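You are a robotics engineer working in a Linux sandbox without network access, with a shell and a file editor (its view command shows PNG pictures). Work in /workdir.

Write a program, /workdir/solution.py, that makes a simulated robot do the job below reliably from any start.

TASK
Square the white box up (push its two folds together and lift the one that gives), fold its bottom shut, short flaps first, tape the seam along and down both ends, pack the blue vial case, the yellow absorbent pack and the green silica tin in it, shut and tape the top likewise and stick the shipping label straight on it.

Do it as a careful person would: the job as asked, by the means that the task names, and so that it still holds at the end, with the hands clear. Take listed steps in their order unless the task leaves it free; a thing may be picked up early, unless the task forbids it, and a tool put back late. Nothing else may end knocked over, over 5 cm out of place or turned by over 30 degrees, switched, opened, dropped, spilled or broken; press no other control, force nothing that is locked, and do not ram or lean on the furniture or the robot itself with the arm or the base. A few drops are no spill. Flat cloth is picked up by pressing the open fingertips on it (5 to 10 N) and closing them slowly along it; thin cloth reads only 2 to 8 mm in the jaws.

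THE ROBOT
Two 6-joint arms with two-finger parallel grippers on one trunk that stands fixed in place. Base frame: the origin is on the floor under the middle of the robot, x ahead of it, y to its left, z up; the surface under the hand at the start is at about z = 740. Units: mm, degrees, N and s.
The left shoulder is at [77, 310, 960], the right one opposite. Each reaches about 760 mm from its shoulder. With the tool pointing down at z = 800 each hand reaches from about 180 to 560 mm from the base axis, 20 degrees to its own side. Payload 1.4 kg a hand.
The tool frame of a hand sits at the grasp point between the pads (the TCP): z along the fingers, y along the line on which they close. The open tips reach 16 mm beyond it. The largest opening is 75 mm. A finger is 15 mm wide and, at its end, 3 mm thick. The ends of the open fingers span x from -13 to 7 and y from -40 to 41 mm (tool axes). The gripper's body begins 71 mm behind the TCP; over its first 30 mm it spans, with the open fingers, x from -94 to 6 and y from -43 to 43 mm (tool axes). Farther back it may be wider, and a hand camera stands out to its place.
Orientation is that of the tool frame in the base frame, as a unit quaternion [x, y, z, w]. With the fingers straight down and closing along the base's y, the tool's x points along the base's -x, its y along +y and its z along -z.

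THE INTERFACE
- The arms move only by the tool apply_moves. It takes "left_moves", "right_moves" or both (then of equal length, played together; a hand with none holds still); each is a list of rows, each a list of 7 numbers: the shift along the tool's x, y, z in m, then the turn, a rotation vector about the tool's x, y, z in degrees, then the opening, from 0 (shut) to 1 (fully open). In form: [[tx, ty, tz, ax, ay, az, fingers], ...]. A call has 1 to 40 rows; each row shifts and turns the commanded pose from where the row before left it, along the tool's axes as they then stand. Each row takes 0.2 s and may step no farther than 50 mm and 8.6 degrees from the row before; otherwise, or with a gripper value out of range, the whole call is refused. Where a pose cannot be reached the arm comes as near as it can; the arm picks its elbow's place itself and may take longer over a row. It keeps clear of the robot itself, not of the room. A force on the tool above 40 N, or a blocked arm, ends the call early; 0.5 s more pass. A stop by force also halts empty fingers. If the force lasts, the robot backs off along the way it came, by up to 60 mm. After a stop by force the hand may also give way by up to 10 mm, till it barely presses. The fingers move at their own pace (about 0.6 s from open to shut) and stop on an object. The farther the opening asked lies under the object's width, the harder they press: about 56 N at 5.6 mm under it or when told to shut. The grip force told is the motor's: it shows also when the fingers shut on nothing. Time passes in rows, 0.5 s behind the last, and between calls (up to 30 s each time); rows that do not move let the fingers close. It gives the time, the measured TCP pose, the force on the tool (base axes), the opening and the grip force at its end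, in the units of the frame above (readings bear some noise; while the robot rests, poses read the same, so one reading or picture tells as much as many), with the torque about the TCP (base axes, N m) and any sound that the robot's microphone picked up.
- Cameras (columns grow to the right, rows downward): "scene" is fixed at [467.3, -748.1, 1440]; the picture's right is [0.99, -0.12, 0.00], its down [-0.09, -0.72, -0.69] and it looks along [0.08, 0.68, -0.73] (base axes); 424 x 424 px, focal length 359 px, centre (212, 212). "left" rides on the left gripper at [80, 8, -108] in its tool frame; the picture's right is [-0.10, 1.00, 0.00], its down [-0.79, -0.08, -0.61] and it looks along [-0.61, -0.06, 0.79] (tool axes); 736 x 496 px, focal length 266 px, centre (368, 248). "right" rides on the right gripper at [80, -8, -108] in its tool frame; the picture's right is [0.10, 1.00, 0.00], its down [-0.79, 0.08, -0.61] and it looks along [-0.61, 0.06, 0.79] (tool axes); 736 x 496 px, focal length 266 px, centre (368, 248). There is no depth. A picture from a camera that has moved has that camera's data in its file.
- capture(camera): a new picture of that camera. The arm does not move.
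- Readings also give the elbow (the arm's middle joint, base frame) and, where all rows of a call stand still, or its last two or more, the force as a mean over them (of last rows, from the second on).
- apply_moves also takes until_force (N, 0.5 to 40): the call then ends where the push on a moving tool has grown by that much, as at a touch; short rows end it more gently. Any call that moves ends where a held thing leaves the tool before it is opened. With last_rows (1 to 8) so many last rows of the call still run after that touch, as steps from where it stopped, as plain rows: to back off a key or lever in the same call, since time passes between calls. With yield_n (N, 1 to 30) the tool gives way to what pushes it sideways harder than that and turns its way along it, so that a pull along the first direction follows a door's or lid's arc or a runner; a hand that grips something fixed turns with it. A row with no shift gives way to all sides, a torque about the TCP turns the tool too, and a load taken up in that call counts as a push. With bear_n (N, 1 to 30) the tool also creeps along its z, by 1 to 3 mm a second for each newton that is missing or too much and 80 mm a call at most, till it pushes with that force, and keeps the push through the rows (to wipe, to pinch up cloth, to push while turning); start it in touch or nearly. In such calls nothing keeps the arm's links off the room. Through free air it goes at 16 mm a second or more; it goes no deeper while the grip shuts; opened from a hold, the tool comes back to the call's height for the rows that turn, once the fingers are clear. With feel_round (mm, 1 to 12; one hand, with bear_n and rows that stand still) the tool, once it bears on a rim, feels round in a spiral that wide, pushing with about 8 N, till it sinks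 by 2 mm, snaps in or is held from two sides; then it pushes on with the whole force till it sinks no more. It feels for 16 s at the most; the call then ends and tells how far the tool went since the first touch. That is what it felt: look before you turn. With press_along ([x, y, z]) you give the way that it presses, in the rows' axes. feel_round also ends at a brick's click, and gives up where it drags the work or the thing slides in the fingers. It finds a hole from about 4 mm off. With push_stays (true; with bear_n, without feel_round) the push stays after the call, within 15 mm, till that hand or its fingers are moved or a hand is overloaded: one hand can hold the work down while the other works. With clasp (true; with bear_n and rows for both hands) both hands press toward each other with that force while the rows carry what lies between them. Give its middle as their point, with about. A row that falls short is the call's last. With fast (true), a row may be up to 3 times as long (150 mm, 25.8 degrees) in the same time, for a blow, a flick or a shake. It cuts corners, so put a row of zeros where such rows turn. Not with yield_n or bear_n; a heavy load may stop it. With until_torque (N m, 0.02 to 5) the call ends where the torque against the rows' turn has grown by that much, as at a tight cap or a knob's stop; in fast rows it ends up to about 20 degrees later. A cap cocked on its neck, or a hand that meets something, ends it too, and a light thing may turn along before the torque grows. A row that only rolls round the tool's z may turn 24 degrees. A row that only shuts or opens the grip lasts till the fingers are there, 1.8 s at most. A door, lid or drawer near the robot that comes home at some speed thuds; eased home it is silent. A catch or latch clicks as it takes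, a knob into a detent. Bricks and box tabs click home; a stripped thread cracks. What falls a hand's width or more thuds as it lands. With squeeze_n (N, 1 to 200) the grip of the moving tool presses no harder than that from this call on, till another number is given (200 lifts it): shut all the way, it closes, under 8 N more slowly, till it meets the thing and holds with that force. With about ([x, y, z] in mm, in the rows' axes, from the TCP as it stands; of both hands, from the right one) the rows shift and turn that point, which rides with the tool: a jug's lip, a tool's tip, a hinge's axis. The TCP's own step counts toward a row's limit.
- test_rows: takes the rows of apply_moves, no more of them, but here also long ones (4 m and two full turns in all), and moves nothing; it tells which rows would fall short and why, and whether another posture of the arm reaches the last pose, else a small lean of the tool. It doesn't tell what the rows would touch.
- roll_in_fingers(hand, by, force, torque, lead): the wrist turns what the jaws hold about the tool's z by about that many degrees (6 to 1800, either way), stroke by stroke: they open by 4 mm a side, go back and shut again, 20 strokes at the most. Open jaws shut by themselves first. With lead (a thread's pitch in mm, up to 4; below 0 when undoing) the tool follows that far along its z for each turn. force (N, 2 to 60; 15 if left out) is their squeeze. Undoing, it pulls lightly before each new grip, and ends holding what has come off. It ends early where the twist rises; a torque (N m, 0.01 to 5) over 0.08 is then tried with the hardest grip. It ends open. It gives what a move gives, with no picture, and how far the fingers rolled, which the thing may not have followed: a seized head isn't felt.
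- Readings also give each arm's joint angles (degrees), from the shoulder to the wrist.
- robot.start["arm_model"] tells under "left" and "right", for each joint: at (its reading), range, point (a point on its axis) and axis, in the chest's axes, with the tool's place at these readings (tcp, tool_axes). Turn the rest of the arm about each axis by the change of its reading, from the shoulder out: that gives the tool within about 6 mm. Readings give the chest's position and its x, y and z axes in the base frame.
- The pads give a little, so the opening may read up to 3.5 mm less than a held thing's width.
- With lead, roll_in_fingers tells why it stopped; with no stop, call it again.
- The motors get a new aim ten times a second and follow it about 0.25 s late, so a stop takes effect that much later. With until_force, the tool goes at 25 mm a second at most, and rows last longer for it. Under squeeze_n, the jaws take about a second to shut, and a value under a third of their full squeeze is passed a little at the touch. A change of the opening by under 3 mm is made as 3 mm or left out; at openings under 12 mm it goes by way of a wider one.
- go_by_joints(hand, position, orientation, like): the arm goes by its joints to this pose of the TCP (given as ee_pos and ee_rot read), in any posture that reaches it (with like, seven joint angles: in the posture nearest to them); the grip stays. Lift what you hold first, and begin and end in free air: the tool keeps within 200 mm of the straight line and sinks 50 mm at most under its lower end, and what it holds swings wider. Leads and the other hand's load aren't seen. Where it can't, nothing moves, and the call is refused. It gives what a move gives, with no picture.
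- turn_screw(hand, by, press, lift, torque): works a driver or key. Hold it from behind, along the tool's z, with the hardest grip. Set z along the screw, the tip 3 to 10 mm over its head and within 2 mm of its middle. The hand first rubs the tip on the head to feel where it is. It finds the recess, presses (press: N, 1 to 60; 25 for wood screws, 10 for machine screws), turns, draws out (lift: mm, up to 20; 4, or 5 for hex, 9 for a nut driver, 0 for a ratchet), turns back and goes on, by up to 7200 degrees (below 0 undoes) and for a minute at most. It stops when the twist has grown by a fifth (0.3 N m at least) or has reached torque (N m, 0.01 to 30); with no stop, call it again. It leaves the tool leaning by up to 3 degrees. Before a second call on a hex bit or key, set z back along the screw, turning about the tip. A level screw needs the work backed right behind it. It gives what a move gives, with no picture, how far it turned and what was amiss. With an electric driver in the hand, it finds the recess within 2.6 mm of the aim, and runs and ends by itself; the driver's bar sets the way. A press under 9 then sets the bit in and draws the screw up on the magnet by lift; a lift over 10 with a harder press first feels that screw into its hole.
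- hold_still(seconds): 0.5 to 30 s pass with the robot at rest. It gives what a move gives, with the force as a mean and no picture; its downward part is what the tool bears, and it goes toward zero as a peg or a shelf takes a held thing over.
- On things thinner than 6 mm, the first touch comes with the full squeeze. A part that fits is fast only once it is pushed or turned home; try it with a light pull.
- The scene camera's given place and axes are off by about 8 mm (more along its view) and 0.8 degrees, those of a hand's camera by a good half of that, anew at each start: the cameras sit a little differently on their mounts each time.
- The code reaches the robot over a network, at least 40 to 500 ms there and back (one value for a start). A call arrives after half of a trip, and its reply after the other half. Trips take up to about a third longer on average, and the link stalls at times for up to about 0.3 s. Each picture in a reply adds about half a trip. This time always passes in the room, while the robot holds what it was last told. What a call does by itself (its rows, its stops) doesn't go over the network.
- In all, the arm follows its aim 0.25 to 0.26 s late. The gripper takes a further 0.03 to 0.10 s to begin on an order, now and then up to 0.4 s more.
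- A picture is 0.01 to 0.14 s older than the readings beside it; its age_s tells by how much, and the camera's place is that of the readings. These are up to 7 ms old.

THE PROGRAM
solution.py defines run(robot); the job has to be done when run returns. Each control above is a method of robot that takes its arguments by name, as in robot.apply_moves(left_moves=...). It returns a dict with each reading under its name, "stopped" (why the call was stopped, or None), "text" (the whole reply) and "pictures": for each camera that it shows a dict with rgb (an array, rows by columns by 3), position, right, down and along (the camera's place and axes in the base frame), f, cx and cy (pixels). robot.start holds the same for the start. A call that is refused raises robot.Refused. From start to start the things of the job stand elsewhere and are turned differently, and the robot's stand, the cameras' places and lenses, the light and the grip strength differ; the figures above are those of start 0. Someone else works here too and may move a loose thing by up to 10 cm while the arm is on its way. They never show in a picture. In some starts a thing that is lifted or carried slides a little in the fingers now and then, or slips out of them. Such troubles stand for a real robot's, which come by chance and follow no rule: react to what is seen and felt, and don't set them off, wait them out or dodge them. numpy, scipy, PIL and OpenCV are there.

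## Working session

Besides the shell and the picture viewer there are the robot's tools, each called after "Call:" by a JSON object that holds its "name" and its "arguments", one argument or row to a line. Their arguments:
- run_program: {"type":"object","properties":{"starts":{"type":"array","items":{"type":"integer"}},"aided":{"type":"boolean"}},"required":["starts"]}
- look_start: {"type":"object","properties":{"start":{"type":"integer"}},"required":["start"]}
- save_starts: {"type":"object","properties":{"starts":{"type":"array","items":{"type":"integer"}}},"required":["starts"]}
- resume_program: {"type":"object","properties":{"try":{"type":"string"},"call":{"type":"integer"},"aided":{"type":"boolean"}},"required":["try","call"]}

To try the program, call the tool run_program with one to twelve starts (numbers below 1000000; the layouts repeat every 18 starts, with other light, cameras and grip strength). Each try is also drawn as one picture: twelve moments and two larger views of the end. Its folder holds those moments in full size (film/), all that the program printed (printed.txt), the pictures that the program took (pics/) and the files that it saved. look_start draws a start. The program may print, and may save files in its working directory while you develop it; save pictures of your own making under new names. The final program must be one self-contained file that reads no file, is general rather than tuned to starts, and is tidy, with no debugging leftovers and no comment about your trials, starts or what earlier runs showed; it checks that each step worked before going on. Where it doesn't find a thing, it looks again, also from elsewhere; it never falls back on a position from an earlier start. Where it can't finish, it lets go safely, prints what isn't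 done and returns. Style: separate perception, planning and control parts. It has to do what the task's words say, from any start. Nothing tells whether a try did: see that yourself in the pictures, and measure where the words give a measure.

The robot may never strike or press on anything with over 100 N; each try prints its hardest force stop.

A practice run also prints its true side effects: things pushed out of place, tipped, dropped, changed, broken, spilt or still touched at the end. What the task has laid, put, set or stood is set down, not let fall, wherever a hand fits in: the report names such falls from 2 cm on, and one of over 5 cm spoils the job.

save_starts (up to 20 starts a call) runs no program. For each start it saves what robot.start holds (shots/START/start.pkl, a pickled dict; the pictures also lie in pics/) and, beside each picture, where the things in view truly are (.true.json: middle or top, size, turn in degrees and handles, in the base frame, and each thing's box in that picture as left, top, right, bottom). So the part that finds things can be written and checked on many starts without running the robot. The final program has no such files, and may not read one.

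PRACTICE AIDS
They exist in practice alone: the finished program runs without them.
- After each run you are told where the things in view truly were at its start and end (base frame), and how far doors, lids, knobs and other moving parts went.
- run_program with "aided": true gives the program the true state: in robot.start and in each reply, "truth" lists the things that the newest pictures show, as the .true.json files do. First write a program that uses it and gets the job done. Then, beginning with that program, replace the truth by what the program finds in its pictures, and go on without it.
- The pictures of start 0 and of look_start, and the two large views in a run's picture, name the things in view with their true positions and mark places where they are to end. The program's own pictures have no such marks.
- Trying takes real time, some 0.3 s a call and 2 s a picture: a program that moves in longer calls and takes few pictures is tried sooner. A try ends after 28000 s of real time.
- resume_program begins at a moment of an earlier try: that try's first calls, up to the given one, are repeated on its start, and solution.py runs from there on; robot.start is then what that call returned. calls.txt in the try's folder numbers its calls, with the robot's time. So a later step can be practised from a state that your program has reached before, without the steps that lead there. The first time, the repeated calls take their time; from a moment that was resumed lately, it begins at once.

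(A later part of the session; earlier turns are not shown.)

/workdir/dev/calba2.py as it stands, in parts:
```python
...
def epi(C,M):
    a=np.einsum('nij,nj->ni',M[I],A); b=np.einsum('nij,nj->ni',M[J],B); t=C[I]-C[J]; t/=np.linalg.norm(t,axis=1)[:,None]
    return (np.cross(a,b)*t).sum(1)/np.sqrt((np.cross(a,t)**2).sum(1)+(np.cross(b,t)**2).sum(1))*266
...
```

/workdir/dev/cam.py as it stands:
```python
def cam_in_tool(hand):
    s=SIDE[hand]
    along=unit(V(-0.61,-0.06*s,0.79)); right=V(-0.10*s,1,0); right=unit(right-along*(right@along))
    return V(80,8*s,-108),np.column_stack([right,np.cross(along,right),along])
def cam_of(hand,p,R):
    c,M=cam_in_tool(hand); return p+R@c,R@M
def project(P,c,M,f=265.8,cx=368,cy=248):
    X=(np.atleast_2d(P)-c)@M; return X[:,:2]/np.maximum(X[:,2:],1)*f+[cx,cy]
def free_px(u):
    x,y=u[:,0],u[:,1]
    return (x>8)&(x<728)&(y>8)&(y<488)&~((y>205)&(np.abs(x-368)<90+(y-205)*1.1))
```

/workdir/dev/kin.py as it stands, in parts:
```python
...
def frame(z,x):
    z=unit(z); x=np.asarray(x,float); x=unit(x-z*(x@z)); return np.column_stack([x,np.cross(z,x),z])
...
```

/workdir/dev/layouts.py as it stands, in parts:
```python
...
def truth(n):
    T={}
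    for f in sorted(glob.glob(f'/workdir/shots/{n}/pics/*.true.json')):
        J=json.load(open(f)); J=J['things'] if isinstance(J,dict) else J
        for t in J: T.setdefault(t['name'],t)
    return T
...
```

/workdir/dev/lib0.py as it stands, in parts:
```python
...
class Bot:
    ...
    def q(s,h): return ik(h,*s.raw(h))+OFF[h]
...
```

View /workdir/start0/pics/000_scene.png

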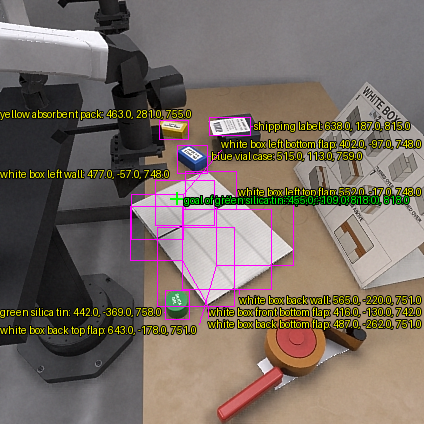

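```bash
cd /workdir/dev; python3 layouts.py; for f in calba.py calba3.py calfit.py; do echo "### $f"; cat $f; done
```

```text
 0 case 515,113,126 pack 463,281,157 tin 442,-369,-77 feeder - label 638,187,-85 gun - leaflet - box 494,-88,-62
 1 case 455,375,42 pack 450,214,-142 tin 444,-349,-124 feeder - label 738,274,-89 gun - leaflet - box 521,4,-98
 2 case 423,171,1 pack 462,286,118 tin 464,-350,-80 feeder - label 583,311,-76 gun - leaflet - box 479,-13,-67
 3 case 466,339,81 pack 543,507,-157 tin 482,-202,-80 feeder 685,333,-121 label 663,347,-121 gun - leaflet - box 479,126,-80
 4 case 490,277,91 pack 490,149,-100 tin 400,-365,-90 feeder 641,240,-90 label 615,240,-90 gun - leaflet - box 495,-25,-90
 5 case 534,458,82 pack 338,268,180 tin 335,-242,-113 feeder 614,275,-60 label 591,262,-60 gun - leaflet - box -
 6 case 594,175,-166 pack 339,218,116 tin 350,-315,-90 feeder 591,290,-90 label 565,290,-90 gun 479,-396,10 leaflet - box -
 7 case 489,252,105 pack 377,250,-12 tin 418,-256,-96 feeder 636,268,-80 label 611,263,-80 gun - leaflet - box 489,38,-109
 8 case 363,235,-110 pack 465,427,-24 tin 313,-289,-86 feeder 510,263,-72 label 485,254,-72 gun - leaflet - box -
 9 case 522,163,-77 pack 420,164,-8 tin 500,-321,-121 feeder - label 586,293,-76 gun - leaflet - box 469,-30,-100
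10 case 511,359,153 pack 439,251,165 tin 420,-279,-77 feeder - label 726,295,-93 gun - leaflet - box -
11 case 495,439,-166 pack 380,366,-58 tin 520,-168,-86 feeder 652,427,-80 label 627,423,-80 gun - leaflet - box 522,157,-80
12 case 428,196,84 pack 333,262,-173 tin 350,-415,-90 feeder - label 565,190,-90 gun - leaflet - box 445,-75,-90
13 case 506,449,71 pack 381,355,88 tin 397,-228,-85 feeder - label 638,315,-94 gun 578,-275,27 leaflet - box 446,158,-92
14 case 514,340,24 pack 352,200,-90 tin 313,-320,-84 feeder 472,172,-99 label 446,176,-99 gun - leaflet - box 455,-44,-83
15 case 632,219,148 pack 339,291,-93 tin 350,-215,-90 feeder - label 565,390,-90 gun - leaflet - box 445,125,-90
16 case 437,341,-73 pack 385,146,150 tin 390,-367,-58 feeder - label 706,212,-106 gun - leaflet - box -
17 case 435,223,-177 pack 318,228,-69 tin 348,-351,-92 feeder - label 570,182,-77 gun - leaflet - box -
### calba.py
import pickle, cv2, numpy as np, sys, time
from kin import *
exec(open('cam.py').read())
from camerr import campose
from scipy.optimize import least_squares
from scipy.sparse import lil_matrix
np.set_printoptions(precision=2,suppress=True,linewidth=200)
log=pickle.load(open('../runs/005_start4/calib.pkl','rb')); cp=pickle.load(open('calposes.pkl','rb'))
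keep=[i for i in range(len(log)) if cp[i][8]>50]
log=[log[i] for i in keep]; cp=[cp[i] for i in keep]
sift=cv2.SIFT_create(1500,contrastThreshold=0.02,enable_precise_upscale=True)
yy,xx=np.mgrid[:496,:736]; mask=(~((yy>200)&(np.abs(xx-368)<110+(yy-200)*1.0)&(np.abs(xx-368)<240))).astype(np.uint8)*255
F=[]
for l in log:
    k,d=sift.detectAndCompute(cv2.cvtColor(l[5]['rgb'],cv2.COLOR_RGB2GRAY),mask)
    d=np.sqrt(d/d.sum(1,keepdims=True)); F.append((np.array([p.pt for p in k])+0.5,d))
def rays(u): 
    r=np.c_[(u-[368,248])/265.8,np.ones(len(u))]; return r/np.linalg.norm(r,axis=1)[:,None]
pairs=[]
for i in range(len(log)):
    for j in range(i):
        D=2-2*F[i][1]@F[j][1].T; o=np.argpartition(D,1,axis=1)[:,:2]; r=np.arange(len(D))
        ok=(D[r,o[:,0]]<0.55*D[r,o[:,1]])&(D.argmin(0)[o[:,0]]==r)
        a=rays(F[i][0][ok]); b=rays(F[j][0][o[ok,0]])
        t=unit(cp[i][5]-cp[j][5]); A=a@cp[i][6].T; B=b@cp[j][6].T
        e=np.cross(A,B)@t/np.sqrt((np.cross(A,t)**2).sum(1)+(np.cross(B,t)**2).sum(1))*266
        g=np.abs(e)<6
        if g.sum()>8: pairs.append((i,j,a[g],b[g]))
I=np.concatenate([[p[0]]*len(p[2]) for p in pairs]);J=np.concatenate([[p[1]]*len(p[2]) for p in pairs])
A=np.vstack([p[2] for p in pairs]);B=np.vstack([p[3] for p in pairs]); print(len(pairs),len(A))
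pickle.dump((I,J,A,B,cp),open('calmatch.pkl','wb'))
### calba3.py
import pickle, numpy as np
from kin import *
exec(open('cam.py').read())
from scipy.optimize import least_squares
np.set_printoptions(precision=2,suppress=True,linewidth=200)
I,J,A,B,cp=pickle.load(open('calmatch.pkl','rb')); C2,M2=pickle.load(open('calfree.pkl','rb'))
AX=[2,1,1,1,0,2]
def grav(hand,q):
    F=chain(hand,q); pts=[((F[1][0]+F[2][0])/2,1.47,1),((F[2][0]+F[3][0])/2,0.98,2),((F[3][0]+F[4][0])/2,0.47,3),(F[4][0]+F[4][1]@V(0,0,10),0.4,4),(F[5][0]+F[5][1]@V(5,0,70),0.65,5)]
    t=np.zeros(6)
    for j in range(6):
        p,R=F[j]; ax=R[:,AX[j]]
        for c,m,l in pts:
            if l>=j: t[j]+=ax@np.cross((c-p)/1000,[0,0,-9.81*m])
    return t
for hand in SIDE:
    idx=[i for i,c in enumerate(cp) if c[0]==hand]
    Q=np.array([ik(hand,*cp[i][9]) for i in idx]); Qj=np.array([cp[i][1] for i in idx]); S=np.array([np.sign(cp[i][1]-cp[i][2]) for i in idx]); G=np.array([grav(hand,q) for q in Q])
    print(hand,'ik vs joints',np.abs(Q-Qj).max(0))
    # nominal camera
    d=np.array([np.r_[cp[i][9][1].T@(cp[i][3]-cp[i][9][0]),np.degrees(Rot.from_matrix((cp[i][9][1]@cam_in_tool(hand)[1]).T@cp[i][4]).as_rotvec())] for i in idx]); print(d.mean(0),d.std(0))
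    def res(x,w=5):
        o=[]
        for k,i in enumerate(idx):
            q=Qj[k]+x[:6]+G[k]*x[12:18]+S[k]*x[18:24]+np.tanh(G[k]*5)*x[24:30]+x[30:36]*(Qj[k]-Qj.mean(0))/100
            p,R=fk(hand,q); c,M=cam_of(hand,p,R); c=c+R@x[6:9]; M=M@Rot.from_rotvec(np.radians(x[9:12])).as_matrix()
            o.append(np.r_[C2[i]-c,w*np.degrees(Rot.from_matrix(M2[i]@M.T).as_rotvec())])
        return np.array(o)
    for name,use in (('off',[0]),('off+cam',[0,1]),('+sag',[0,1,2]),('+back',[0,1,3]),('+gback',[0,1,4]),('+scale',[0,1,5]),('all',[0,1,2,3,4,5])):
        m=np.repeat([k in use for k in range(6)],6)
        r=least_squares(lambda x:np.r_[res(x*m).ravel(),x*0.3],np.zeros(36),loss='soft_l1')
        e=res(r.x*m,1); print(' ',name,np.sqrt((e**2).mean(0)),'med',np.median(np.abs(e),0),r.x[m])
### calfit.py
import pickle, cv2, numpy as np, sys
from kin import *
exec(open('cam.py').read())
from camerr import campose
from scipy.optimize import least_squares
from scipy.ndimage import map_coordinates, gaussian_filter
np.set_printoptions(precision=1,suppress=True,linewidth=200)
log=pickle.load(open('../runs/005_start4/calib.pkl','rb'))
def segs(d=(0,0,0,0)):
    # outline of the upper layer, anticlockwise seen from above
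    zl=lambda y: 747.5+(85-y)/150*5.3
    return [((369,-70,753),(369,-282,753)),((372,-283,753),(440,-283,753)),((550,-283,753),(618,-283,753)),((621,-282,753),(621,-70,753)),
            ((618,-60,zl(-60)),(618,80,zl(80))),((615,83,zl(83)),(548,83,zl(83))),((442,83,zl(83)),(375,83,zl(83))),((372,80,zl(80)),(372,-60,zl(-60)))]
def sample(S,step=8):
    P=[];T=[];I=[]
    for k,(a,b) in enumerate(S):
        a=V(*a);b=V(*b);n=int(np.linalg.norm(b-a)/step)
        for t in (np.arange(n)+.5)/n: P.append(a+(b-a)*t);T.append(unit(b-a));I.append(k)
    return np.array(P),np.array(T),np.array(I)
P,T,I=sample(segs()); N=np.cross(T,[0,0,1.])
out=[];ims=[]
for hand,j,pose,q,q0,pic in log:
    c0,M0=campose(pic); g=gaussian_filter(pic['rgb'][:,:,2].astype(float),0.7)
    tcp=pose[0]
    def cm(x):
        R=Rot.from_rotvec(np.radians(x[:3])).as_matrix(); return tcp+x[3:]+R@(c0-tcp),R@M0
    # coarse: rotation search
    rng=np.random.default_rng(0); best=(-1e9,None)
    gb=gaussian_filter(pic['rgb'][:,:,2].astype(float),2)
    def score(x):
        c,M=cm(x); a=project(P-N*7,c,M); b=project(P+N*7,c,M)
        return np.minimum(map_coordinates(gb,a.T[::-1],order=1)-map_coordinates(gb,b.T[::-1],order=1,mode='nearest'),70).mean()
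    X=np.c_[rng.normal(0,3.5,(2500,3)),np.zeros((2500,3))]; sc=np.array([score(x) for x in X]); x=X[sc.argmax()]; s=sc.max()
    for it in range(600):
        y=x+np.r_[rng.normal(0,.6,3),rng.normal(0,2,3)]; t=score(y)
        if t>s: x,s=y,t
    for rg in (8,5,3,2.5):
        c,M=cm(x); u=project(P,c,M); t=project(P+T,c,M)-u; n=np.c_[t[:,1],-t[:,0]]; n/=np.linalg.norm(n,axis=1)[:,None]
        n*=np.sign(((project(P+N,c,M)-u)*n).sum(1))[:,None]
        ss=np.arange(-rg,rg+.01,.25); pts=u[:,None]+n[:,None]*ss[None,:,None]
        pr=map_coordinates(g,pts.transpose(2,0,1)[::-1]-0.5,order=3); d=pr[:,:-2]-pr[:,2:]; k=d.argmax(1)
        ok=(d.max(1)>8)&(u>3).all(1)&(u[:,0]<733)&(u[:,1]<493); e=u+n*ss[k+1][:,None]
        f=lambda x: np.r_[((project(P,*cm(x))-e)*n).sum(1)[ok],x[3:]/50]
        r=least_squares(f,x,loss='soft_l1',f_scale=.4); x=r.x
    res=r.fun[:-3]; 
    R=pose[1]
    print(hand,canon(hand,j),'rot',x[:3],'in tool',R.T@x[:3],'tcp',x[3:],'rms %.2f'%np.median(np.abs(res)),ok.sum(),[round(float(np.median(res[I[ok]==k])),1) if (I[ok]==k).any() else None for k in range(8)])
    out.append((hand,canon(hand,j),q0,c0,M0,*cm(x),np.median(np.abs(res)),ok.sum(),pose))
pickle.dump(out,open('calposes.pkl','wb'))
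```

View /workdir/v/a.png

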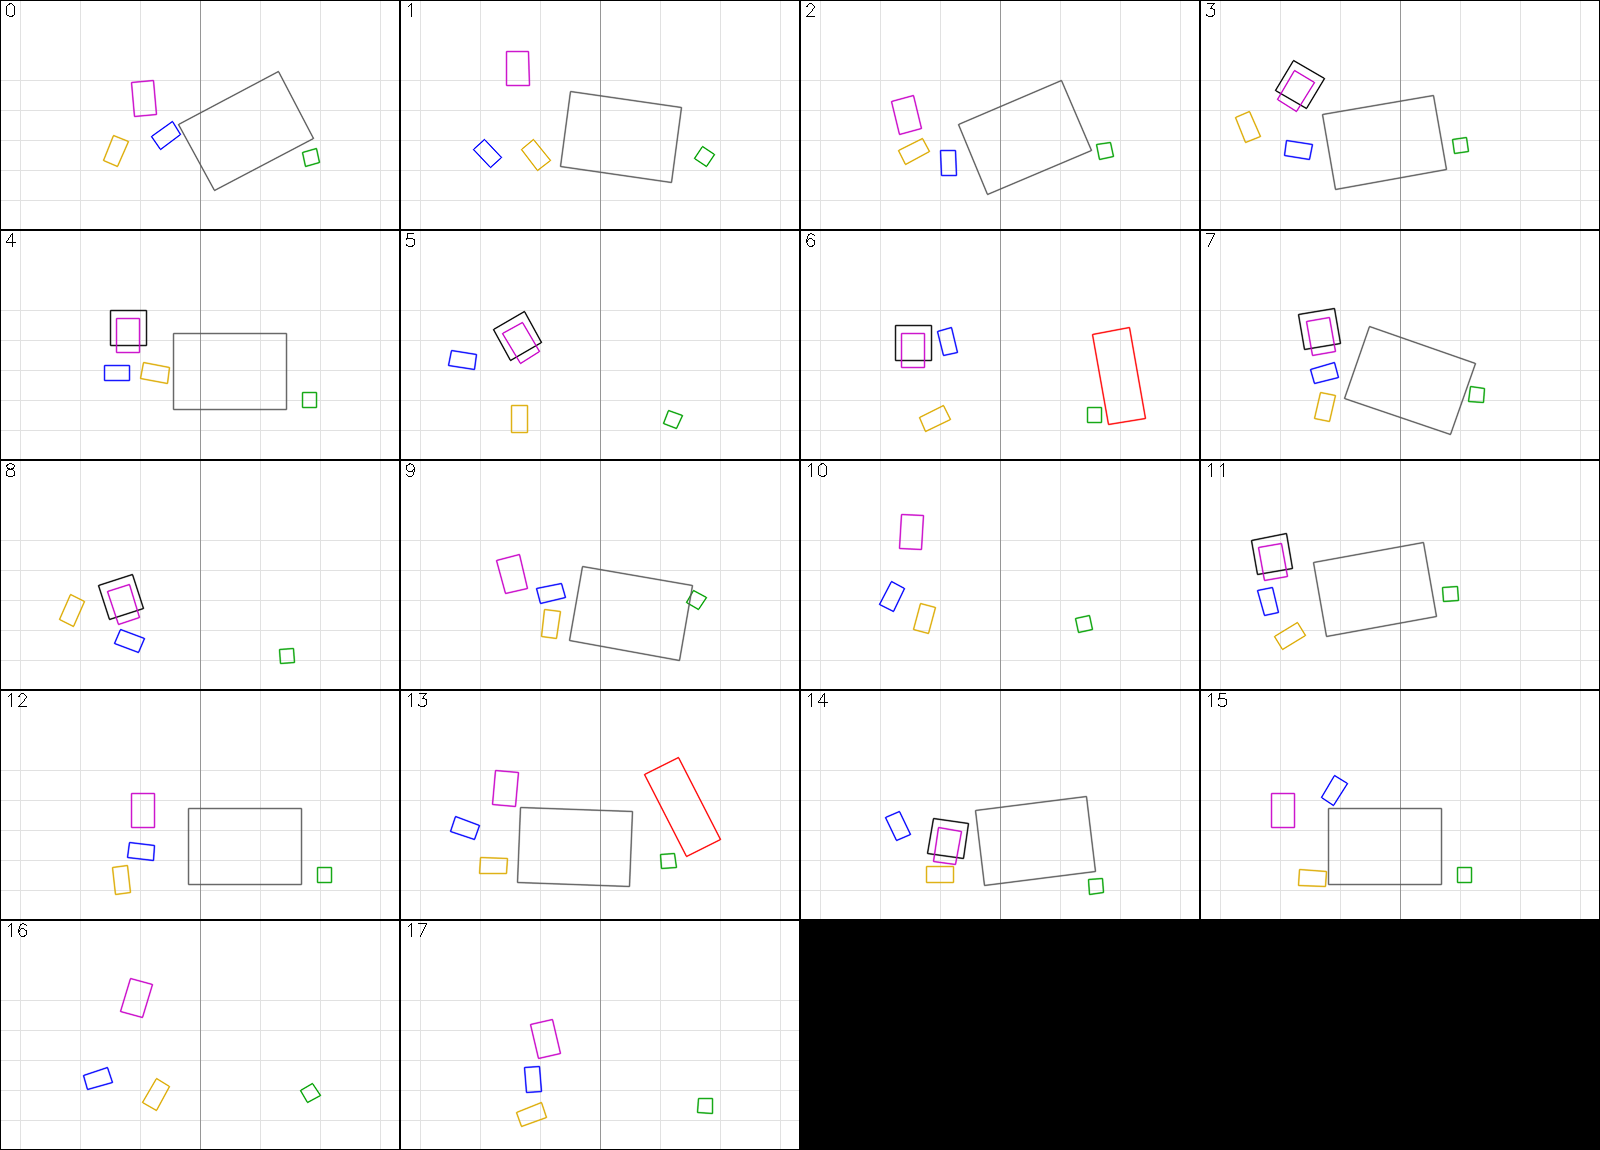

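```bash
cd /workdir; python3 - <<'E'
import cv2,numpy as np,glob,json,sys
sys.path.insert(0,'dev')
from layouts import truth
for n in range(18):
    T=truth(n); print(n,[(k.split()[2],t['now']) for k,t in T.items() if k.endswith('wall')],end='; ')
ims=[cv2.imread(f'shots/{n}/pics/000_scene.png') for n in (1,3,5,6,8,11,13,14)]
cv2.imwrite('v/a.png',np.vstack([np.hstack(ims[:4]),np.hstack(ims[4:])]))
E
ls runs/045_start4 runs/005_start4 | head -50
```

```text
0 [('left', 2.0), ('back', 178.0)]; 1 [('back', 178.0), ('right', 2.0), ('left', 2.0)]; 2 [('left', 2.0), ('back', 178.0), ('right', 2.0)]; 3 [('back', 178.0), ('left', 2.0)]; 4 [('back', 178.0), ('left', 2.0), ('right', 2.0)]; 5 [('back', 178.0), ('left', 2.0)]; 6 [('back', 178.0), ('right', 2.0), ('left', 2.0)]; 7 [('back', 178.0), ('left', 2.0)]; 8 [('back', 178.0), ('right', 2.0), ('left', 2.0)]; 9 [('back', 178.0), ('left', 2.0)]; 10 [('right', 2.0), ('back', 178.0), ('left', 2.0)]; 11 [('back', 178.0), ('right', 2.0), ('left', 2.0)]; 12 [('back', 178.0), ('left', 2.0), ('right', 2.0)]; 13 [('back', 178.0), ('left', 2.0)]; 14 [('back', 178.0), ('left', 2.0)]; 15 [('back', 178.0), ('right', 2.0), ('left', 2.0)]; 16 [('back', 178.0), ('right', 2.0), ('left', 2.0)]; 17 [('back', 178.0), ('left', 2.0), ('right', 2.0)]; runs/005_start4:
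calib.pkl
calls.txt
film
film.png
hand0.pkl
hand0.png
hand0q.pkl
hand1.pkl
hand1.png
hand1q.pkl
hand2.pkl
hand2.png
hand2q.pkl
hand3.pkl
hand3.png
hand3q.pkl
hand4.pkl
hand4.png
hand4q.pkl
hand5.pkl
hand5.png
hand5q.pkl
pics
printed.txt
solution.py

runs/045_start4:
calls.txt
film
film.png
l1.pkl
l1.png
pics
printed.txt
r1.pkl
r1.png
s01.pkl
s01.png
s02.pkl
s02.png
s03.pkl
s03.png
s04.pkl
s04.png
s05.pkl
s05.png
solution.py
state.st
```

View /workdir/v/a.png

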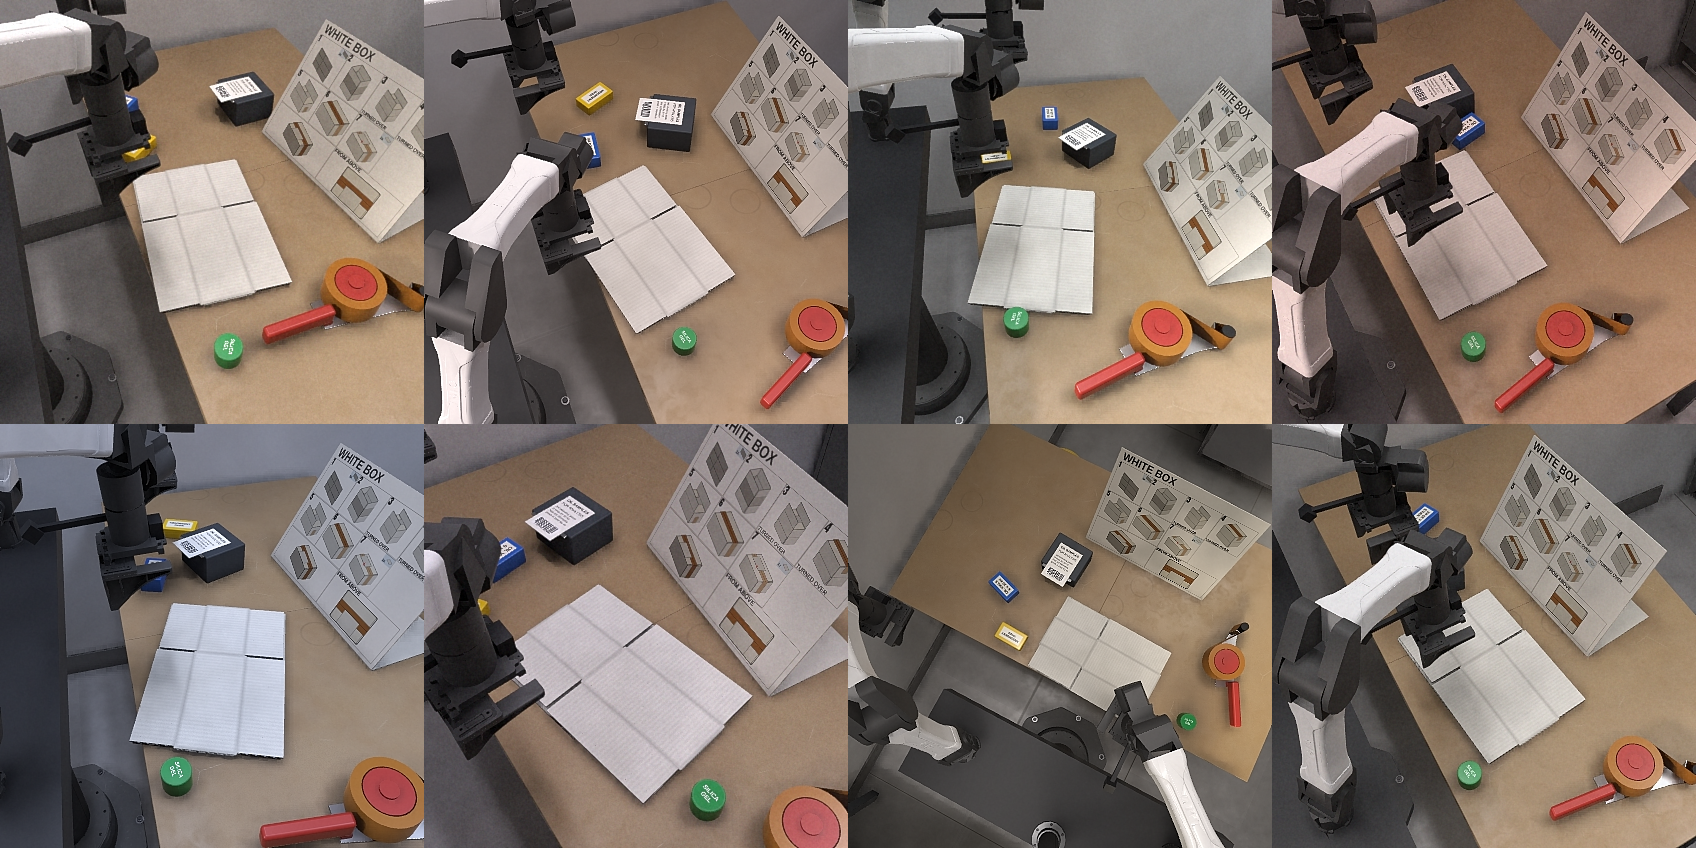

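```bash
cd /workdir; python3 - <<'E'
import cv2,numpy as np,pickle
log=pickle.load(open('runs/005_start4/calib.pkl','rb')); print(len(log),[l[0][0] for l in log])
ims=[log[i][5]['rgb'][:,:,::-1] for i in (2,len(log)-3)]+[cv2.imread('runs/045_start4/l1.png'),cv2.imread('runs/045_start4/r1.png')]
cv2.imwrite('v/a.png',np.vstack([np.hstack(ims[:2]),np.hstack(ims[2:])]))
print({k:v for k,v in log[0][5].items() if k!='rgb'})
for n in range(18):
    s=pickle.load(open(f'shots/{n}/start.pkl','rb')); P=s['pictures']; print(n,np.round(P['scene']['position']),round(P['scene']['f']),P['left']['f'],P['right']['f'],P['left']['rgb'].shape[:2],P['scene']['rgb'].shape[:2],np.round(s['left_ee_pos']),np.round(s['right_ee_pos']),s['right_ee_rot'])
print(s.keys())
E
```

```text
44 ['l', 'l', 'l', 'l', 'l', 'l', 'l', 'l', 'l', 'l', 'l', 'l', 'l', 'l', 'l', 'l', 'l', 'l', 'l', 'l', 'l', 'l', 'r', 'r', 'r', 'r', 'r', 'r', 'r', 'r', 'r', 'r', 'r', 'r', 'r', 'r', 'r', 'r', 'r', 'r', 'r', 'r', 'r', 'r']
{'position': array([ 246.4,  364.1, 1147.9]), 'right': array([ 0.303 ,  0.942 , -0.1441]), 'down': array([0.4211, 0.0033, 0.9071]), 'along': array([ 0.8549, -0.3355, -0.3957]), 'f': 265.8, 'cx': 368.0, 'cy': 248.0, 'age_s': 0.05}
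0 [ 467. -748. 1440.] 359 265.8 265.8 (496, 736) (424, 424) [272. 450. 978.] [ 352. -179.  956.] [-0.002, 1.0, 0.003, 0.003]
1 [ 301. -632. 1466.] 447 265.8 265.8 (496, 736) (424, 424) [334. 212. 956.] [322. -87. 956.] [-0.002, 1.0, 0.004, 0.0]
2 [ 366. -670. 1448.] 444 265.8 265.8 (496, 736) (424, 424) [310. 542. 957.] [ 306. -134.  956.] [-0.002, 1.0, 0.004, 0.001]
3 [ 242. -556. 1850.] 575 265.8 265.8 (496, 736) (424, 424) [ 330.  328. 1009.] [273. -16. 956.] [-0.002, 1.0, 0.004, -0.001]
4 [ 250. -634. 1432.] 408 265.8 265.8 (496, 736) (424, 424) [381. 211. 956.] [ 307. -130.  980.] [-0.002, 1.0, 0.004, -0.001]
5 [ 341. -584. 1426.] 365 265.8 265.8 (496, 736) (424, 424) [ 339.  256. 1023.] [272. -27. 956.] [-0.003, 1.0, 0.003, 0.0]
6 [ 171. -673. 1833.] 582 265.8 265.8 (496, 736) (424, 424) [ 283.  176. 1005.] [ 312. -117.  956.] [-0.003, 1.0, 0.004, 0.001]
7 [  63.  555. 1351.] 490 265.8 265.8 (496, 736) (424, 424) [ 286.  175. 1021.] [271. -43. 956.] [-0.002, 1.0, 0.0, 0.003]
8 [ 282. -637. 1395.] 453 265.8 265.8 (496, 736) (424, 424) [328. 223. 956.] [269. -52. 956.] [-0.002, 1.0, -0.001, 0.003]
9 [  32.  424. 1639.] 422 265.8 265.8 (496, 736) (424, 424) [ 255.  471. 1007.] [ 316. -111.  994.] [-0.002, 1.0, -0.001, 0.003]
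10 [ 340. -650. 1487.] 424 265.8 265.8 (496, 736) (424, 424) [ 225.  497. 1018.] [321. -98. 956.] [-0.003, 1.0, -0.001, 0.003]
11 [ 258. -354. 1507.] 545 265.8 265.8 (496, 736) (424, 424) [ 320.  386. 1030.] [273.   7. 956.] [-0.003, 1.0, 0.004, 0.0]
12 [ 131. -674. 1454.] 447 265.8 265.8 (496, 736) (424, 424) [309. 128. 956.] [ 307. -132.  977.] [-0.002, 1.0, 0.003, 0.001]
13 [ 316.  164. 1836.] 355 265.8 265.8 (496, 736) (424, 424) [220. 613. 955.] [273. -24. 956.] [-0.003, 1.0, 0.001, 0.003]
14 [ 149. -657. 1864.] 582 265.8 265.8 (496, 736) (424, 424) [313. 117. 998.] [ 311. -121.  956.] [-0.002, 1.0, 0.002, 0.0]
15 [ 312. -379. 1569.] 473 265.8 265.8 (496, 736) (424, 424) [284. 274. 998.] [273. -14. 989.] [-0.002, 1.0, 0.003, 0.002]
16 [  82. -584. 1419.] 519 265.8 265.8 (496, 736) (424, 424) [318. 101. 956.] [ 312. -118.  956.] [-0.002, 1.0, 0.003, 0.0]
17 [ 146. -645. 1417.] 452 265.8 265.8 (496, 736) (424, 424) [292. 162. 997.] [319. -99. 956.] [-0.002, 1.0, 0.005, 0.001]
dict_keys(['stopped', 'text', 'clock', 'left_ee_pos', 'left_ee_rot', 'left_force', 'left_ft_torque', 'left_grip_width', 'left_gripper_force', 'left_joint angles', 'left_elbow', 'right_ee_pos', 'right_ee_rot', 'right_force', 'right_ft_torque', 'right_grip_width', 'right_gripper_force', 'right_joint angles', 'right_elbow', 'chest position', 'chest axes', 'pictures', 'arm_model'])
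```

View /workdir/v/a.png

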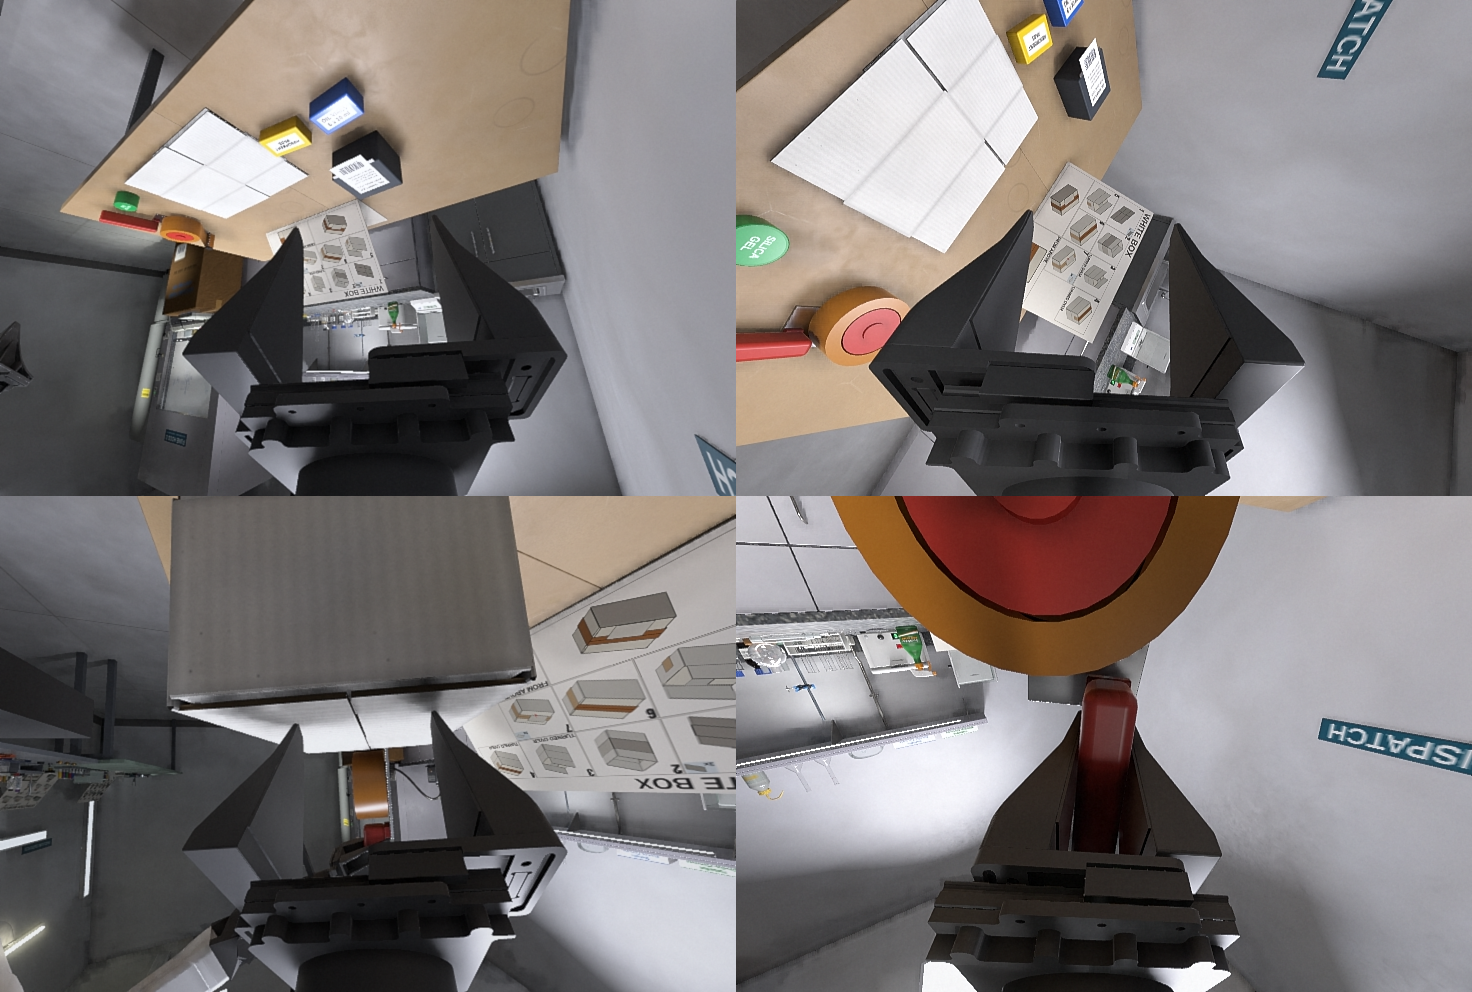

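```bash
mkdir -p /workdir/src; cd /workdir/src; cat > a_geometry.py <<'E'
"""Sets up a flat carton, packs it, tapes it shut and labels it, with two arms.

The parts are: geometry, models of the things, perception, planning, control and the job.
Lengths are in mm, angles in degrees and forces in N, in the robot's base frame.
"""
from collections import namedtuple
from dataclasses import dataclass, replace
from functools import cached_property
from itertools import combinations, product

import cv2
import numpy as np
from scipy.ndimage import map_coordinates
from scipy.optimize import least_squares
from scipy.spatial.distance import cdist
from scipy.spatial.transform import Rotation


class Trouble(Exception):
    """A step cannot be done, or did not work."""


# ======================================================================================
# Geometry
# ======================================================================================

def vec(*values):
    return np.array(values, float)


ZERO, UP, EYE = vec(0, 0, 0), vec(0, 0, 1), np.eye(3)
TABLE = 740.0


def unit(v):
    v = np.asarray(v, float)
    return v / np.linalg.norm(v, axis=-1, keepdims=True)


def sin(angle):
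    return np.sin(np.radians(angle))


def cos(angle):
    return np.cos(np.radians(angle))


def bearing(y, x):
    return np.degrees(np.arctan2(y, x))


def wrap(angle, period=360):
    return (angle + period / 2) % period - period / 2


def rot_x(angle):
    c, s = cos(angle), sin(angle)
    return np.array([[1, 0, 0], [0, c, -s], [0, s, c]])


def rot_y(angle):
    c, s = cos(angle), sin(angle)
    return np.array([[c, 0, s], [0, 1, 0], [-s, 0, c]])


def rot_z(angle):
    c, s = cos(angle), sin(angle)
    return np.array([[c, -s, 0], [s, c, 0], [0, 0, 1]])


def rot(turn):
    return cv2.Rodrigues(np.radians(turn))[0]


def turn_of(R):
    return Rotation.from_matrix(R).as_rotvec(degrees=True)


def axes(z, x):
    """The orientation with this z axis whose x axis lies nearest to x."""
    z, x = unit(z), np.asarray(x, float)
    x = unit(x - z * (x @ z))
    return np.column_stack([x, np.cross(z, x), z])


def line(a, b, spacing):
    a, b = np.asarray(a, float), np.asarray(b, float)
    return np.linspace(a, b, int(np.linalg.norm(b - a) / spacing) + 2)


class Frame:
    """A place and an orientation. With @ it carries another frame, or points."""

    def __init__(self, p=ZERO, R=EYE):
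        self.p, self.R = np.asarray(p, float), R

    def __matmul__(self, other):
        if isinstance(other, Frame):
            return Frame(self.p + self.R @ other.p, self.R @ other.R)
        return self.p + np.asarray(other, float) @ self.R.T

    @property
    def inverse(self):
        return Frame(-self.p @ self.R, self.R.T)

    @property
    def yaw(self):
        return bearing(self.R[1, 0], self.R[0, 0])

    def shifted(self, shift):
        return Frame(self.p + shift, self.R)

    def raised(self, height):
        return self.shifted(UP * height)

    def backed(self, distance):
        return self.shifted(-distance * self.R[:, 2])

    def apart(self, other):
        """The distance and the angle to another frame."""
        return np.linalg.norm(other.p - self.p), np.linalg.norm(turn_of(self.R.T @ other.R))

    def toward(self, other, share):
        return Frame(self.p + (other.p - self.p) * share,
                     self.R @ rot(turn_of(self.R.T @ other.R) * share))


def level(x, y, yaw, z=TABLE):
    return Frame((x, y, z), rot_z(yaw))


def placing(point, at, R):
    """The frame with orientation R that has its own point at the given place."""
    return Frame(at - R @ np.asarray(point, float), R)


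# --- the arms -------------------------------------------------------------------------

HANDS = ("left", "right")
SIDE = {"left": 1.0, "right": -1.0}
OTHER = {"left": "right", "right": "left"}
JOINT_LOW, JOINT_HIGH = vec(-148, -88, 2, -88, -88, -118), vec(148, 118, 175, 88, 88, 118)
JOINT_AXES = (2, 1, 1, 1, 0, 2)
JOINT_STIFFNESS = vec(320, 320, 320, 15, 14.5, 11)          # N m per radian
LINKS = vec((20, 0, 0), (0, 0, 264), (-60, 0, 245), (0, 0, 74), (0, 0, 0), (44, 0, 166.3))
FULL_OPENING = 75.0
DOWN = axes((0, 0, -1), (-1, 0, 0))


def arm_base(hand):
    return vec(60, 300 * SIDE[hand], 960)


def chain(hand, q):
    """The frames of the six joints and of the tool."""
    frames = [Frame(arm_base(hand), rot_z(q[0]))]
    turns = rot_y(q[1]), rot_y(q[2]), rot_y(q[3]), rot_x(q[4]), rot_z(q[5]), EYE
    for link, turn in zip(LINKS, turns):
        frames.append(frames[-1] @ Frame(link, turn))
    return frames


def tool_at(hand, q):
    return chain(hand, q)[-1]


def joints_at(hand, tool):
    """The joint angles for a pose of the tool, or None if it is too far away."""
    wrist = tool @ -LINKS[5] - arm_base(hand)
    swing = bearing(wrist[1], wrist[0])
    R = rot_z(-swing) @ tool.R
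    sideways = -np.degrees(np.arcsin(np.clip(R[1, 2], -1, 1)))
    pitch = (bearing(R[0, 2], R[2, 2]) + 60) % 360 - 60
    out = np.hypot(wrist[0], wrist[1]) - LINKS[0, 0] - LINKS[3, 2] * sin(pitch)
    height = wrist[2] - LINKS[3, 2] * cos(pitch)
    upper, fore = LINKS[1, 2], np.linalg.norm(LINKS[2])
    bend_cos = (out ** 2 + height ** 2 - upper ** 2 - fore ** 2) / (2 * upper * fore)
    if abs(bend_cos) > 1:
        return None
    bend = np.degrees(np.arccos(bend_cos))
    shoulder = bearing(out, height) - bearing(fore * sin(bend), upper + fore * bend_cos)
    elbow = bend + bearing(-LINKS[2, 0], LINKS[2, 2])
    roll = Frame(ZERO, (rot_y(pitch) @ rot_x(sideways)).T @ R).yaw
    return vec(swing, shoulder, elbow, pitch - shoulder - elbow, sideways, roll)


def joint_margin(q):
    """How far the joints are from their limits and the elbow from being stretched."""
    if q is None:
        return -99.0
    return min((q - JOINT_LOW).min(), (JOINT_HIGH - q).min(), q[2] - 22)


def jacobian(hand, q, point):
    """How far a point that rides with the tool moves (m) for a radian of each joint."""
    frames = chain(hand, q)[:6]
    directions = np.array([f.R[:, k] for f, k in zip(frames, JOINT_AXES)])
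    return np.cross(directions, (point - np.array([f.p for f in frames])) / 1000).T


def camera_mount(hand):
    side = SIDE[hand]
    return Frame((80, 8 * side, -108), axes((-0.61, -0.06 * side, 0.79), (-0.10 * side, 1, 0)))
E
cd /workdir; python3 - <<'E'
import pickle,sys,time
exec(open('src/a_geometry.py').read())
np.set_printoptions(precision=2,suppress=True,linewidth=200)
log=pickle.load(open('runs/005_start4/calib.pkl','rb'))
for l in log[::11]:
    h=l[0]; tool=Frame(*l[2]); pic=l[5]; c=Frame(pic['position'],np.column_stack([pic['right'],pic['down'],pic['along']]))
    m=tool.inverse@c; print(h,m.p,m.R.round(4).tolist(),m.apart(camera_mount(h)))
for n in (0,1,2,3):
    s=pickle.load(open(f'shots/{n}/start.pkl','rb'))
    for h in HANDS:
        tool=Frame(s[h+'_ee_pos'],Rotation.from_quat(s[h+'_ee_rot']).as_matrix()); pic=s['pictures'][h]; c=Frame(pic['position'],np.column_stack([pic['right'],pic['down'],pic['along']])); m=tool.inverse@c
        print(n,h,m.p,turn_of(camera_mount(h).R.T@m.R),joints_at(h,tool),s[h+'_joint angles'],s['chest position'],s['chest axes'][0])
E
```

```text
left [  80.6     7.76 -108.52] [[-0.098, -0.7873, -0.6088], [0.9952, -0.0777, -0.0597], [-0.0003, -0.6118, 0.7911]] (np.float64(0.8315612820540094), np.float64(0.10896389310590116))
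left [  81.13    7.65 -108.13] [[-0.0981, -0.7871, -0.609], [0.9952, -0.0784, -0.0589], [-0.0013, -0.6118, 0.791]] (np.float64(1.186569056137562), np.float64(0.10231028673860015))
right [  79.2    -8.57 -108.99] [[0.1012, -0.7859, -0.61], [0.9948, 0.0805, 0.0615], [0.0009, -0.6131, 0.79]] (np.float64(1.3914337430488888), np.float64(0.1364597005715138))
right [  79.33   -8.22 -108.86] [[0.0979, -0.7865, -0.6098], [0.9952, 0.0771, 0.0603], [-0.0005, -0.6128, 0.7902]] (np.float64(1.1183415007444324), np.float64(0.09273799827716678))
0 left [  78.56    7.55 -108.23] [ 0.15  0.   -0.11] [30.14  5.2  99.56 74.95 -0.5  29.8 ] [-30.1, 5.2, 0.0, 99.6, 74.9, 90.5, -29.8] [-0.1, -0.0, 959.9] [1.0, -0.0002, 0.0]
0 right [  79.08   -8.03 -109.23] [0.19 0.   0.05] [19.71 18.45 88.51 72.6  -0.21 19.49] [19.7, 18.5, 0.0, 88.4, 72.7, 89.7, 19.4] [-0.1, -0.0, 959.9] [1.0, -0.0002, 0.0]
1 left [  79.12    8.14 -108.  ] [ 0.2   0.06 -0.19] [-15.61  12.69  95.91  71.21  -0.17 -15.27] [15.6, 12.7, 0.0, 95.9, 71.2, 90.1, 15.3] [-0.1, -0.1, 960.0] [1.0, 0.0, 0.0]
1 right [  79.73   -7.51 -108.76] [ 0.16 -0.01  0.09] [34.69 22.25 83.34 74.15 -0.38 34.46] [34.7, 22.3, 0.0, 83.3, 74.2, 89.6, 34.5] [-0.1, -0.1, 960.0] [1.0, 0.0, 0.0]
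2 left [  80.25    6.87 -108.5 ] [0.08 0.07 0.03] [39.28 23.85 80.93 74.77 -0.37 38.94] [-39.3, 23.9, 0.0, 80.9, 74.8, 90.4, -39.0] [0.1, 0.1, 960.1] [1.0, -0.0002, 0.0]
2 right [  79.52   -8.41 -109.23] [ 0.06 -0.05  0.15] [29.62 13.4  95.08 71.2  -0.34 29.39] [29.6, 13.5, 0.0, 95.0, 71.3, 89.7, 29.4] [0.1, 0.1, 960.1] [1.0, -0.0002, 0.0]
3 left [  79.12    6.27 -108.12] [ 0.04  0.05 -0.19] [ 4.82  9.55 87.64 82.66 -0.33  5.17] [-4.8, 9.5, 0.0, 87.7, 82.7, 90.3, -5.1] [-0.2, 0.0, 960.1] [1.0, -0.0002, 0.0]
3 right [  79.55   -8.41 -109.01] [-0.02  0.    0.13] [47.71 24.52 80.06 75.16 -0.39 47.48] [47.7, 24.4, 0.0, 80.2, 75.0, 89.6, 47.5] [-0.2, 0.0, 960.1] [1.0, -0.0002, 0.0]
```

```bash
cd /workdir; cat > dev/cal_test.py <<'E'
import pickle,sys,time
exec(open('/workdir/src/a_geometry.py').read())
np.set_printoptions(precision=2,suppress=True,linewidth=200)
log=pickle.load(open('/workdir/runs/005_start4/calib.pkl','rb'))
def canon(hand,j):
    s=-SIDE[hand]; return vec(s*j[0],j[1],j[3],j[4],s*(j[5]-90),s*j[6])
sift=cv2.SIFT_create(1500,contrastThreshold=0.02,enable_precise_upscale=True)
yy,xx=np.mgrid[:496,:736]; mask=(~((yy>200)&(np.abs(xx-368)<110+(yy-200)*1.0)&(np.abs(xx-368)<240))).astype(np.uint8)*255
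F=[]
for l in log:
    k,d=sift.detectAndCompute(cv2.cvtColor(l[5]['rgb'],cv2.COLOR_RGB2GRAY),mask)
    u=np.array([p.pt for p in k])+0.5
    F.append((unit(np.c_[(u-[368,248])/265.8,np.ones(len(u))]),np.sqrt(d/d.sum(1,keepdims=True))))
print([len(f[0]) for f in F])
Q=[canon(l[0],l[1]) for l in log]
M={}
for i,j in combinations(range(len(log)),2):
    D=2-2*F[i][1]@F[j][1].T; o=np.argpartition(D,1,axis=1)[:,:2]; r=np.arange(len(D))
    ok=(D[r,o[:,0]]<0.6*D[r,o[:,1]])&(D.argmin(0)[o[:,0]]==r); M[i,j]=F[i][0][ok],F[j][0][o[ok,0]]
def cams(x,idx):
    o=[]
    for i in idx:
        h=log[i][0]; y=x[12*HANDS.index(h):][:12]; o.append(tool_at(h,Q[i]+y[:6])@camera_mount(h)@Frame(y[6:9],rot(y[9:])))
    return np.array([c.p for c in o]),np.array([c.R for c in o])
SIG=np.tile([0.7,0.7,0.7,2,2,3,4,4,4,0.8,0.8,0.8],2)
def solve(idx):
    I,J,A,B=[],[],[],[]
    for (a,i),(b,j) in combinations(enumerate(idx),2):
        p,q=M[i,j]; I+=[a]*len(p);J+=[b]*len(p);A.append(p);B.append(q)
    A=np.vstack(A);B=np.vstack(B); I=np.array(I);J=np.array(J)
    def err(x):
        P,R=cams(x,idx); a=np.einsum('nij,nj->ni',R[I],A); b=np.einsum('nij,nj->ni',R[J],B); t=unit(P[I]-P[J])
        return (np.cross(a,b)*t).sum(1)/np.sqrt((np.cross(a,t)**2).sum(1)+(np.cross(b,t)**2).sum(1))*266
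    x=np.zeros(24)
    for sc in (16,8,4,2,1,1):
        e=err(x); w=1/(1+(e/sc)**2); cnt=np.bincount(I*50+J,w)[I*50+J]; w=w/np.sqrt(1+cnt/6)/max(sc,1)
        x=least_squares(lambda x:np.r_[err(x)*w,x/SIG],x,max_nfev=4).x
    e=err(x); return x,(np.abs(e)<1.5).sum(),len(e)
work={h:[joints_at(h,Frame((x,y*SIDE[h],z),rot_z(-SIDE[h]*a)@rot_y(-t)@DOWN)) for x,y,z,a,t in ((450,110,760,20,20),(420,110,830,0,78),(430,50,950,40,30),(480,400,760,0,20))] for h in HANDS}
def tcp(x): return np.array([tool_at(h,q+x[12*k:][:6]).p for k,h in enumerate(HANDS) for q in work[h]])
x0,n,N=solve(list(range(44))); print(x0.reshape(2,12),n,N)
ref=np.r_[0.4,0.68,-0.7,1.25,0.5,-4.24,np.zeros(6),0.3,-0.23,0.88,-1.73,0.71,2.89,np.zeros(6)]
print('vs ref',(tcp(x0)-tcp(ref)).round(1).tolist())
rng=np.random.default_rng(0)
for k in range(6):
    idx=sorted(list(rng.choice(22,8,replace=False))+list(22+rng.choice(22,8,replace=False))); t=time.time(); x,n,N=solve(idx)
    print(n,N,np.linalg.norm(tcp(x)-tcp(ref),axis=1).round(1),round(time.time()-t,1))
E
python3 dev/cal_test.py
```

```text
[474, 722, 331, 419, 858, 637, 581, 597, 266, 343, 327, 495, 624, 422, 876, 560, 333, 565, 772, 621, 581, 443, 441, 435, 399, 271, 432, 435, 436, 284, 407, 326, 273, 385, 381, 260, 327, 467, 449, 403, 559, 263, 334, 376]
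[[ 0.54  1.73 -0.28  0.69  0.5  -5.63  0.21  0.61 -6.84  0.63  0.13 -0.44]
 [ 0.74  0.64  0.74 -1.95  1.18  2.67 -0.89  3.83  1.08  0.02 -0.36  0.04]] 8616 17028
vs ref [[-3.8, 1.8, -8.8], [-2.6, 2.5, -6.7], [-0.0, -0.0, -9.4], [-4.4, -1.2, -8.8], [-1.9, 1.1, -5.5], [-1.9, 0.7, -4.2], [0.0, 2.3, -5.4], [-0.7, 2.0, -5.5]]
1103 2237 [2.9 3.6 2.8 3.1 3.3 3.6 3.4 3.4] 1.3
1094 2242 [9.3 7.1 8.9 9.5 3.4 3.3 3.2 3.4] 1.3
1093 2165 [8.  6.3 7.5 8.2 4.4 3.5 4.4 4.5] 1.3
936 2021 [7.1 5.1 7.2 7.2 6.2 5.2 6.4 6.2] 1.2
797 1797 [6.6 4.8 6.3 6.7 2.4 2.6 2.4 2.4] 1.3
1350 2542 [7.2 5.6 7.  7.3 3.5 4.3 3.3 3.5] 1.4
```

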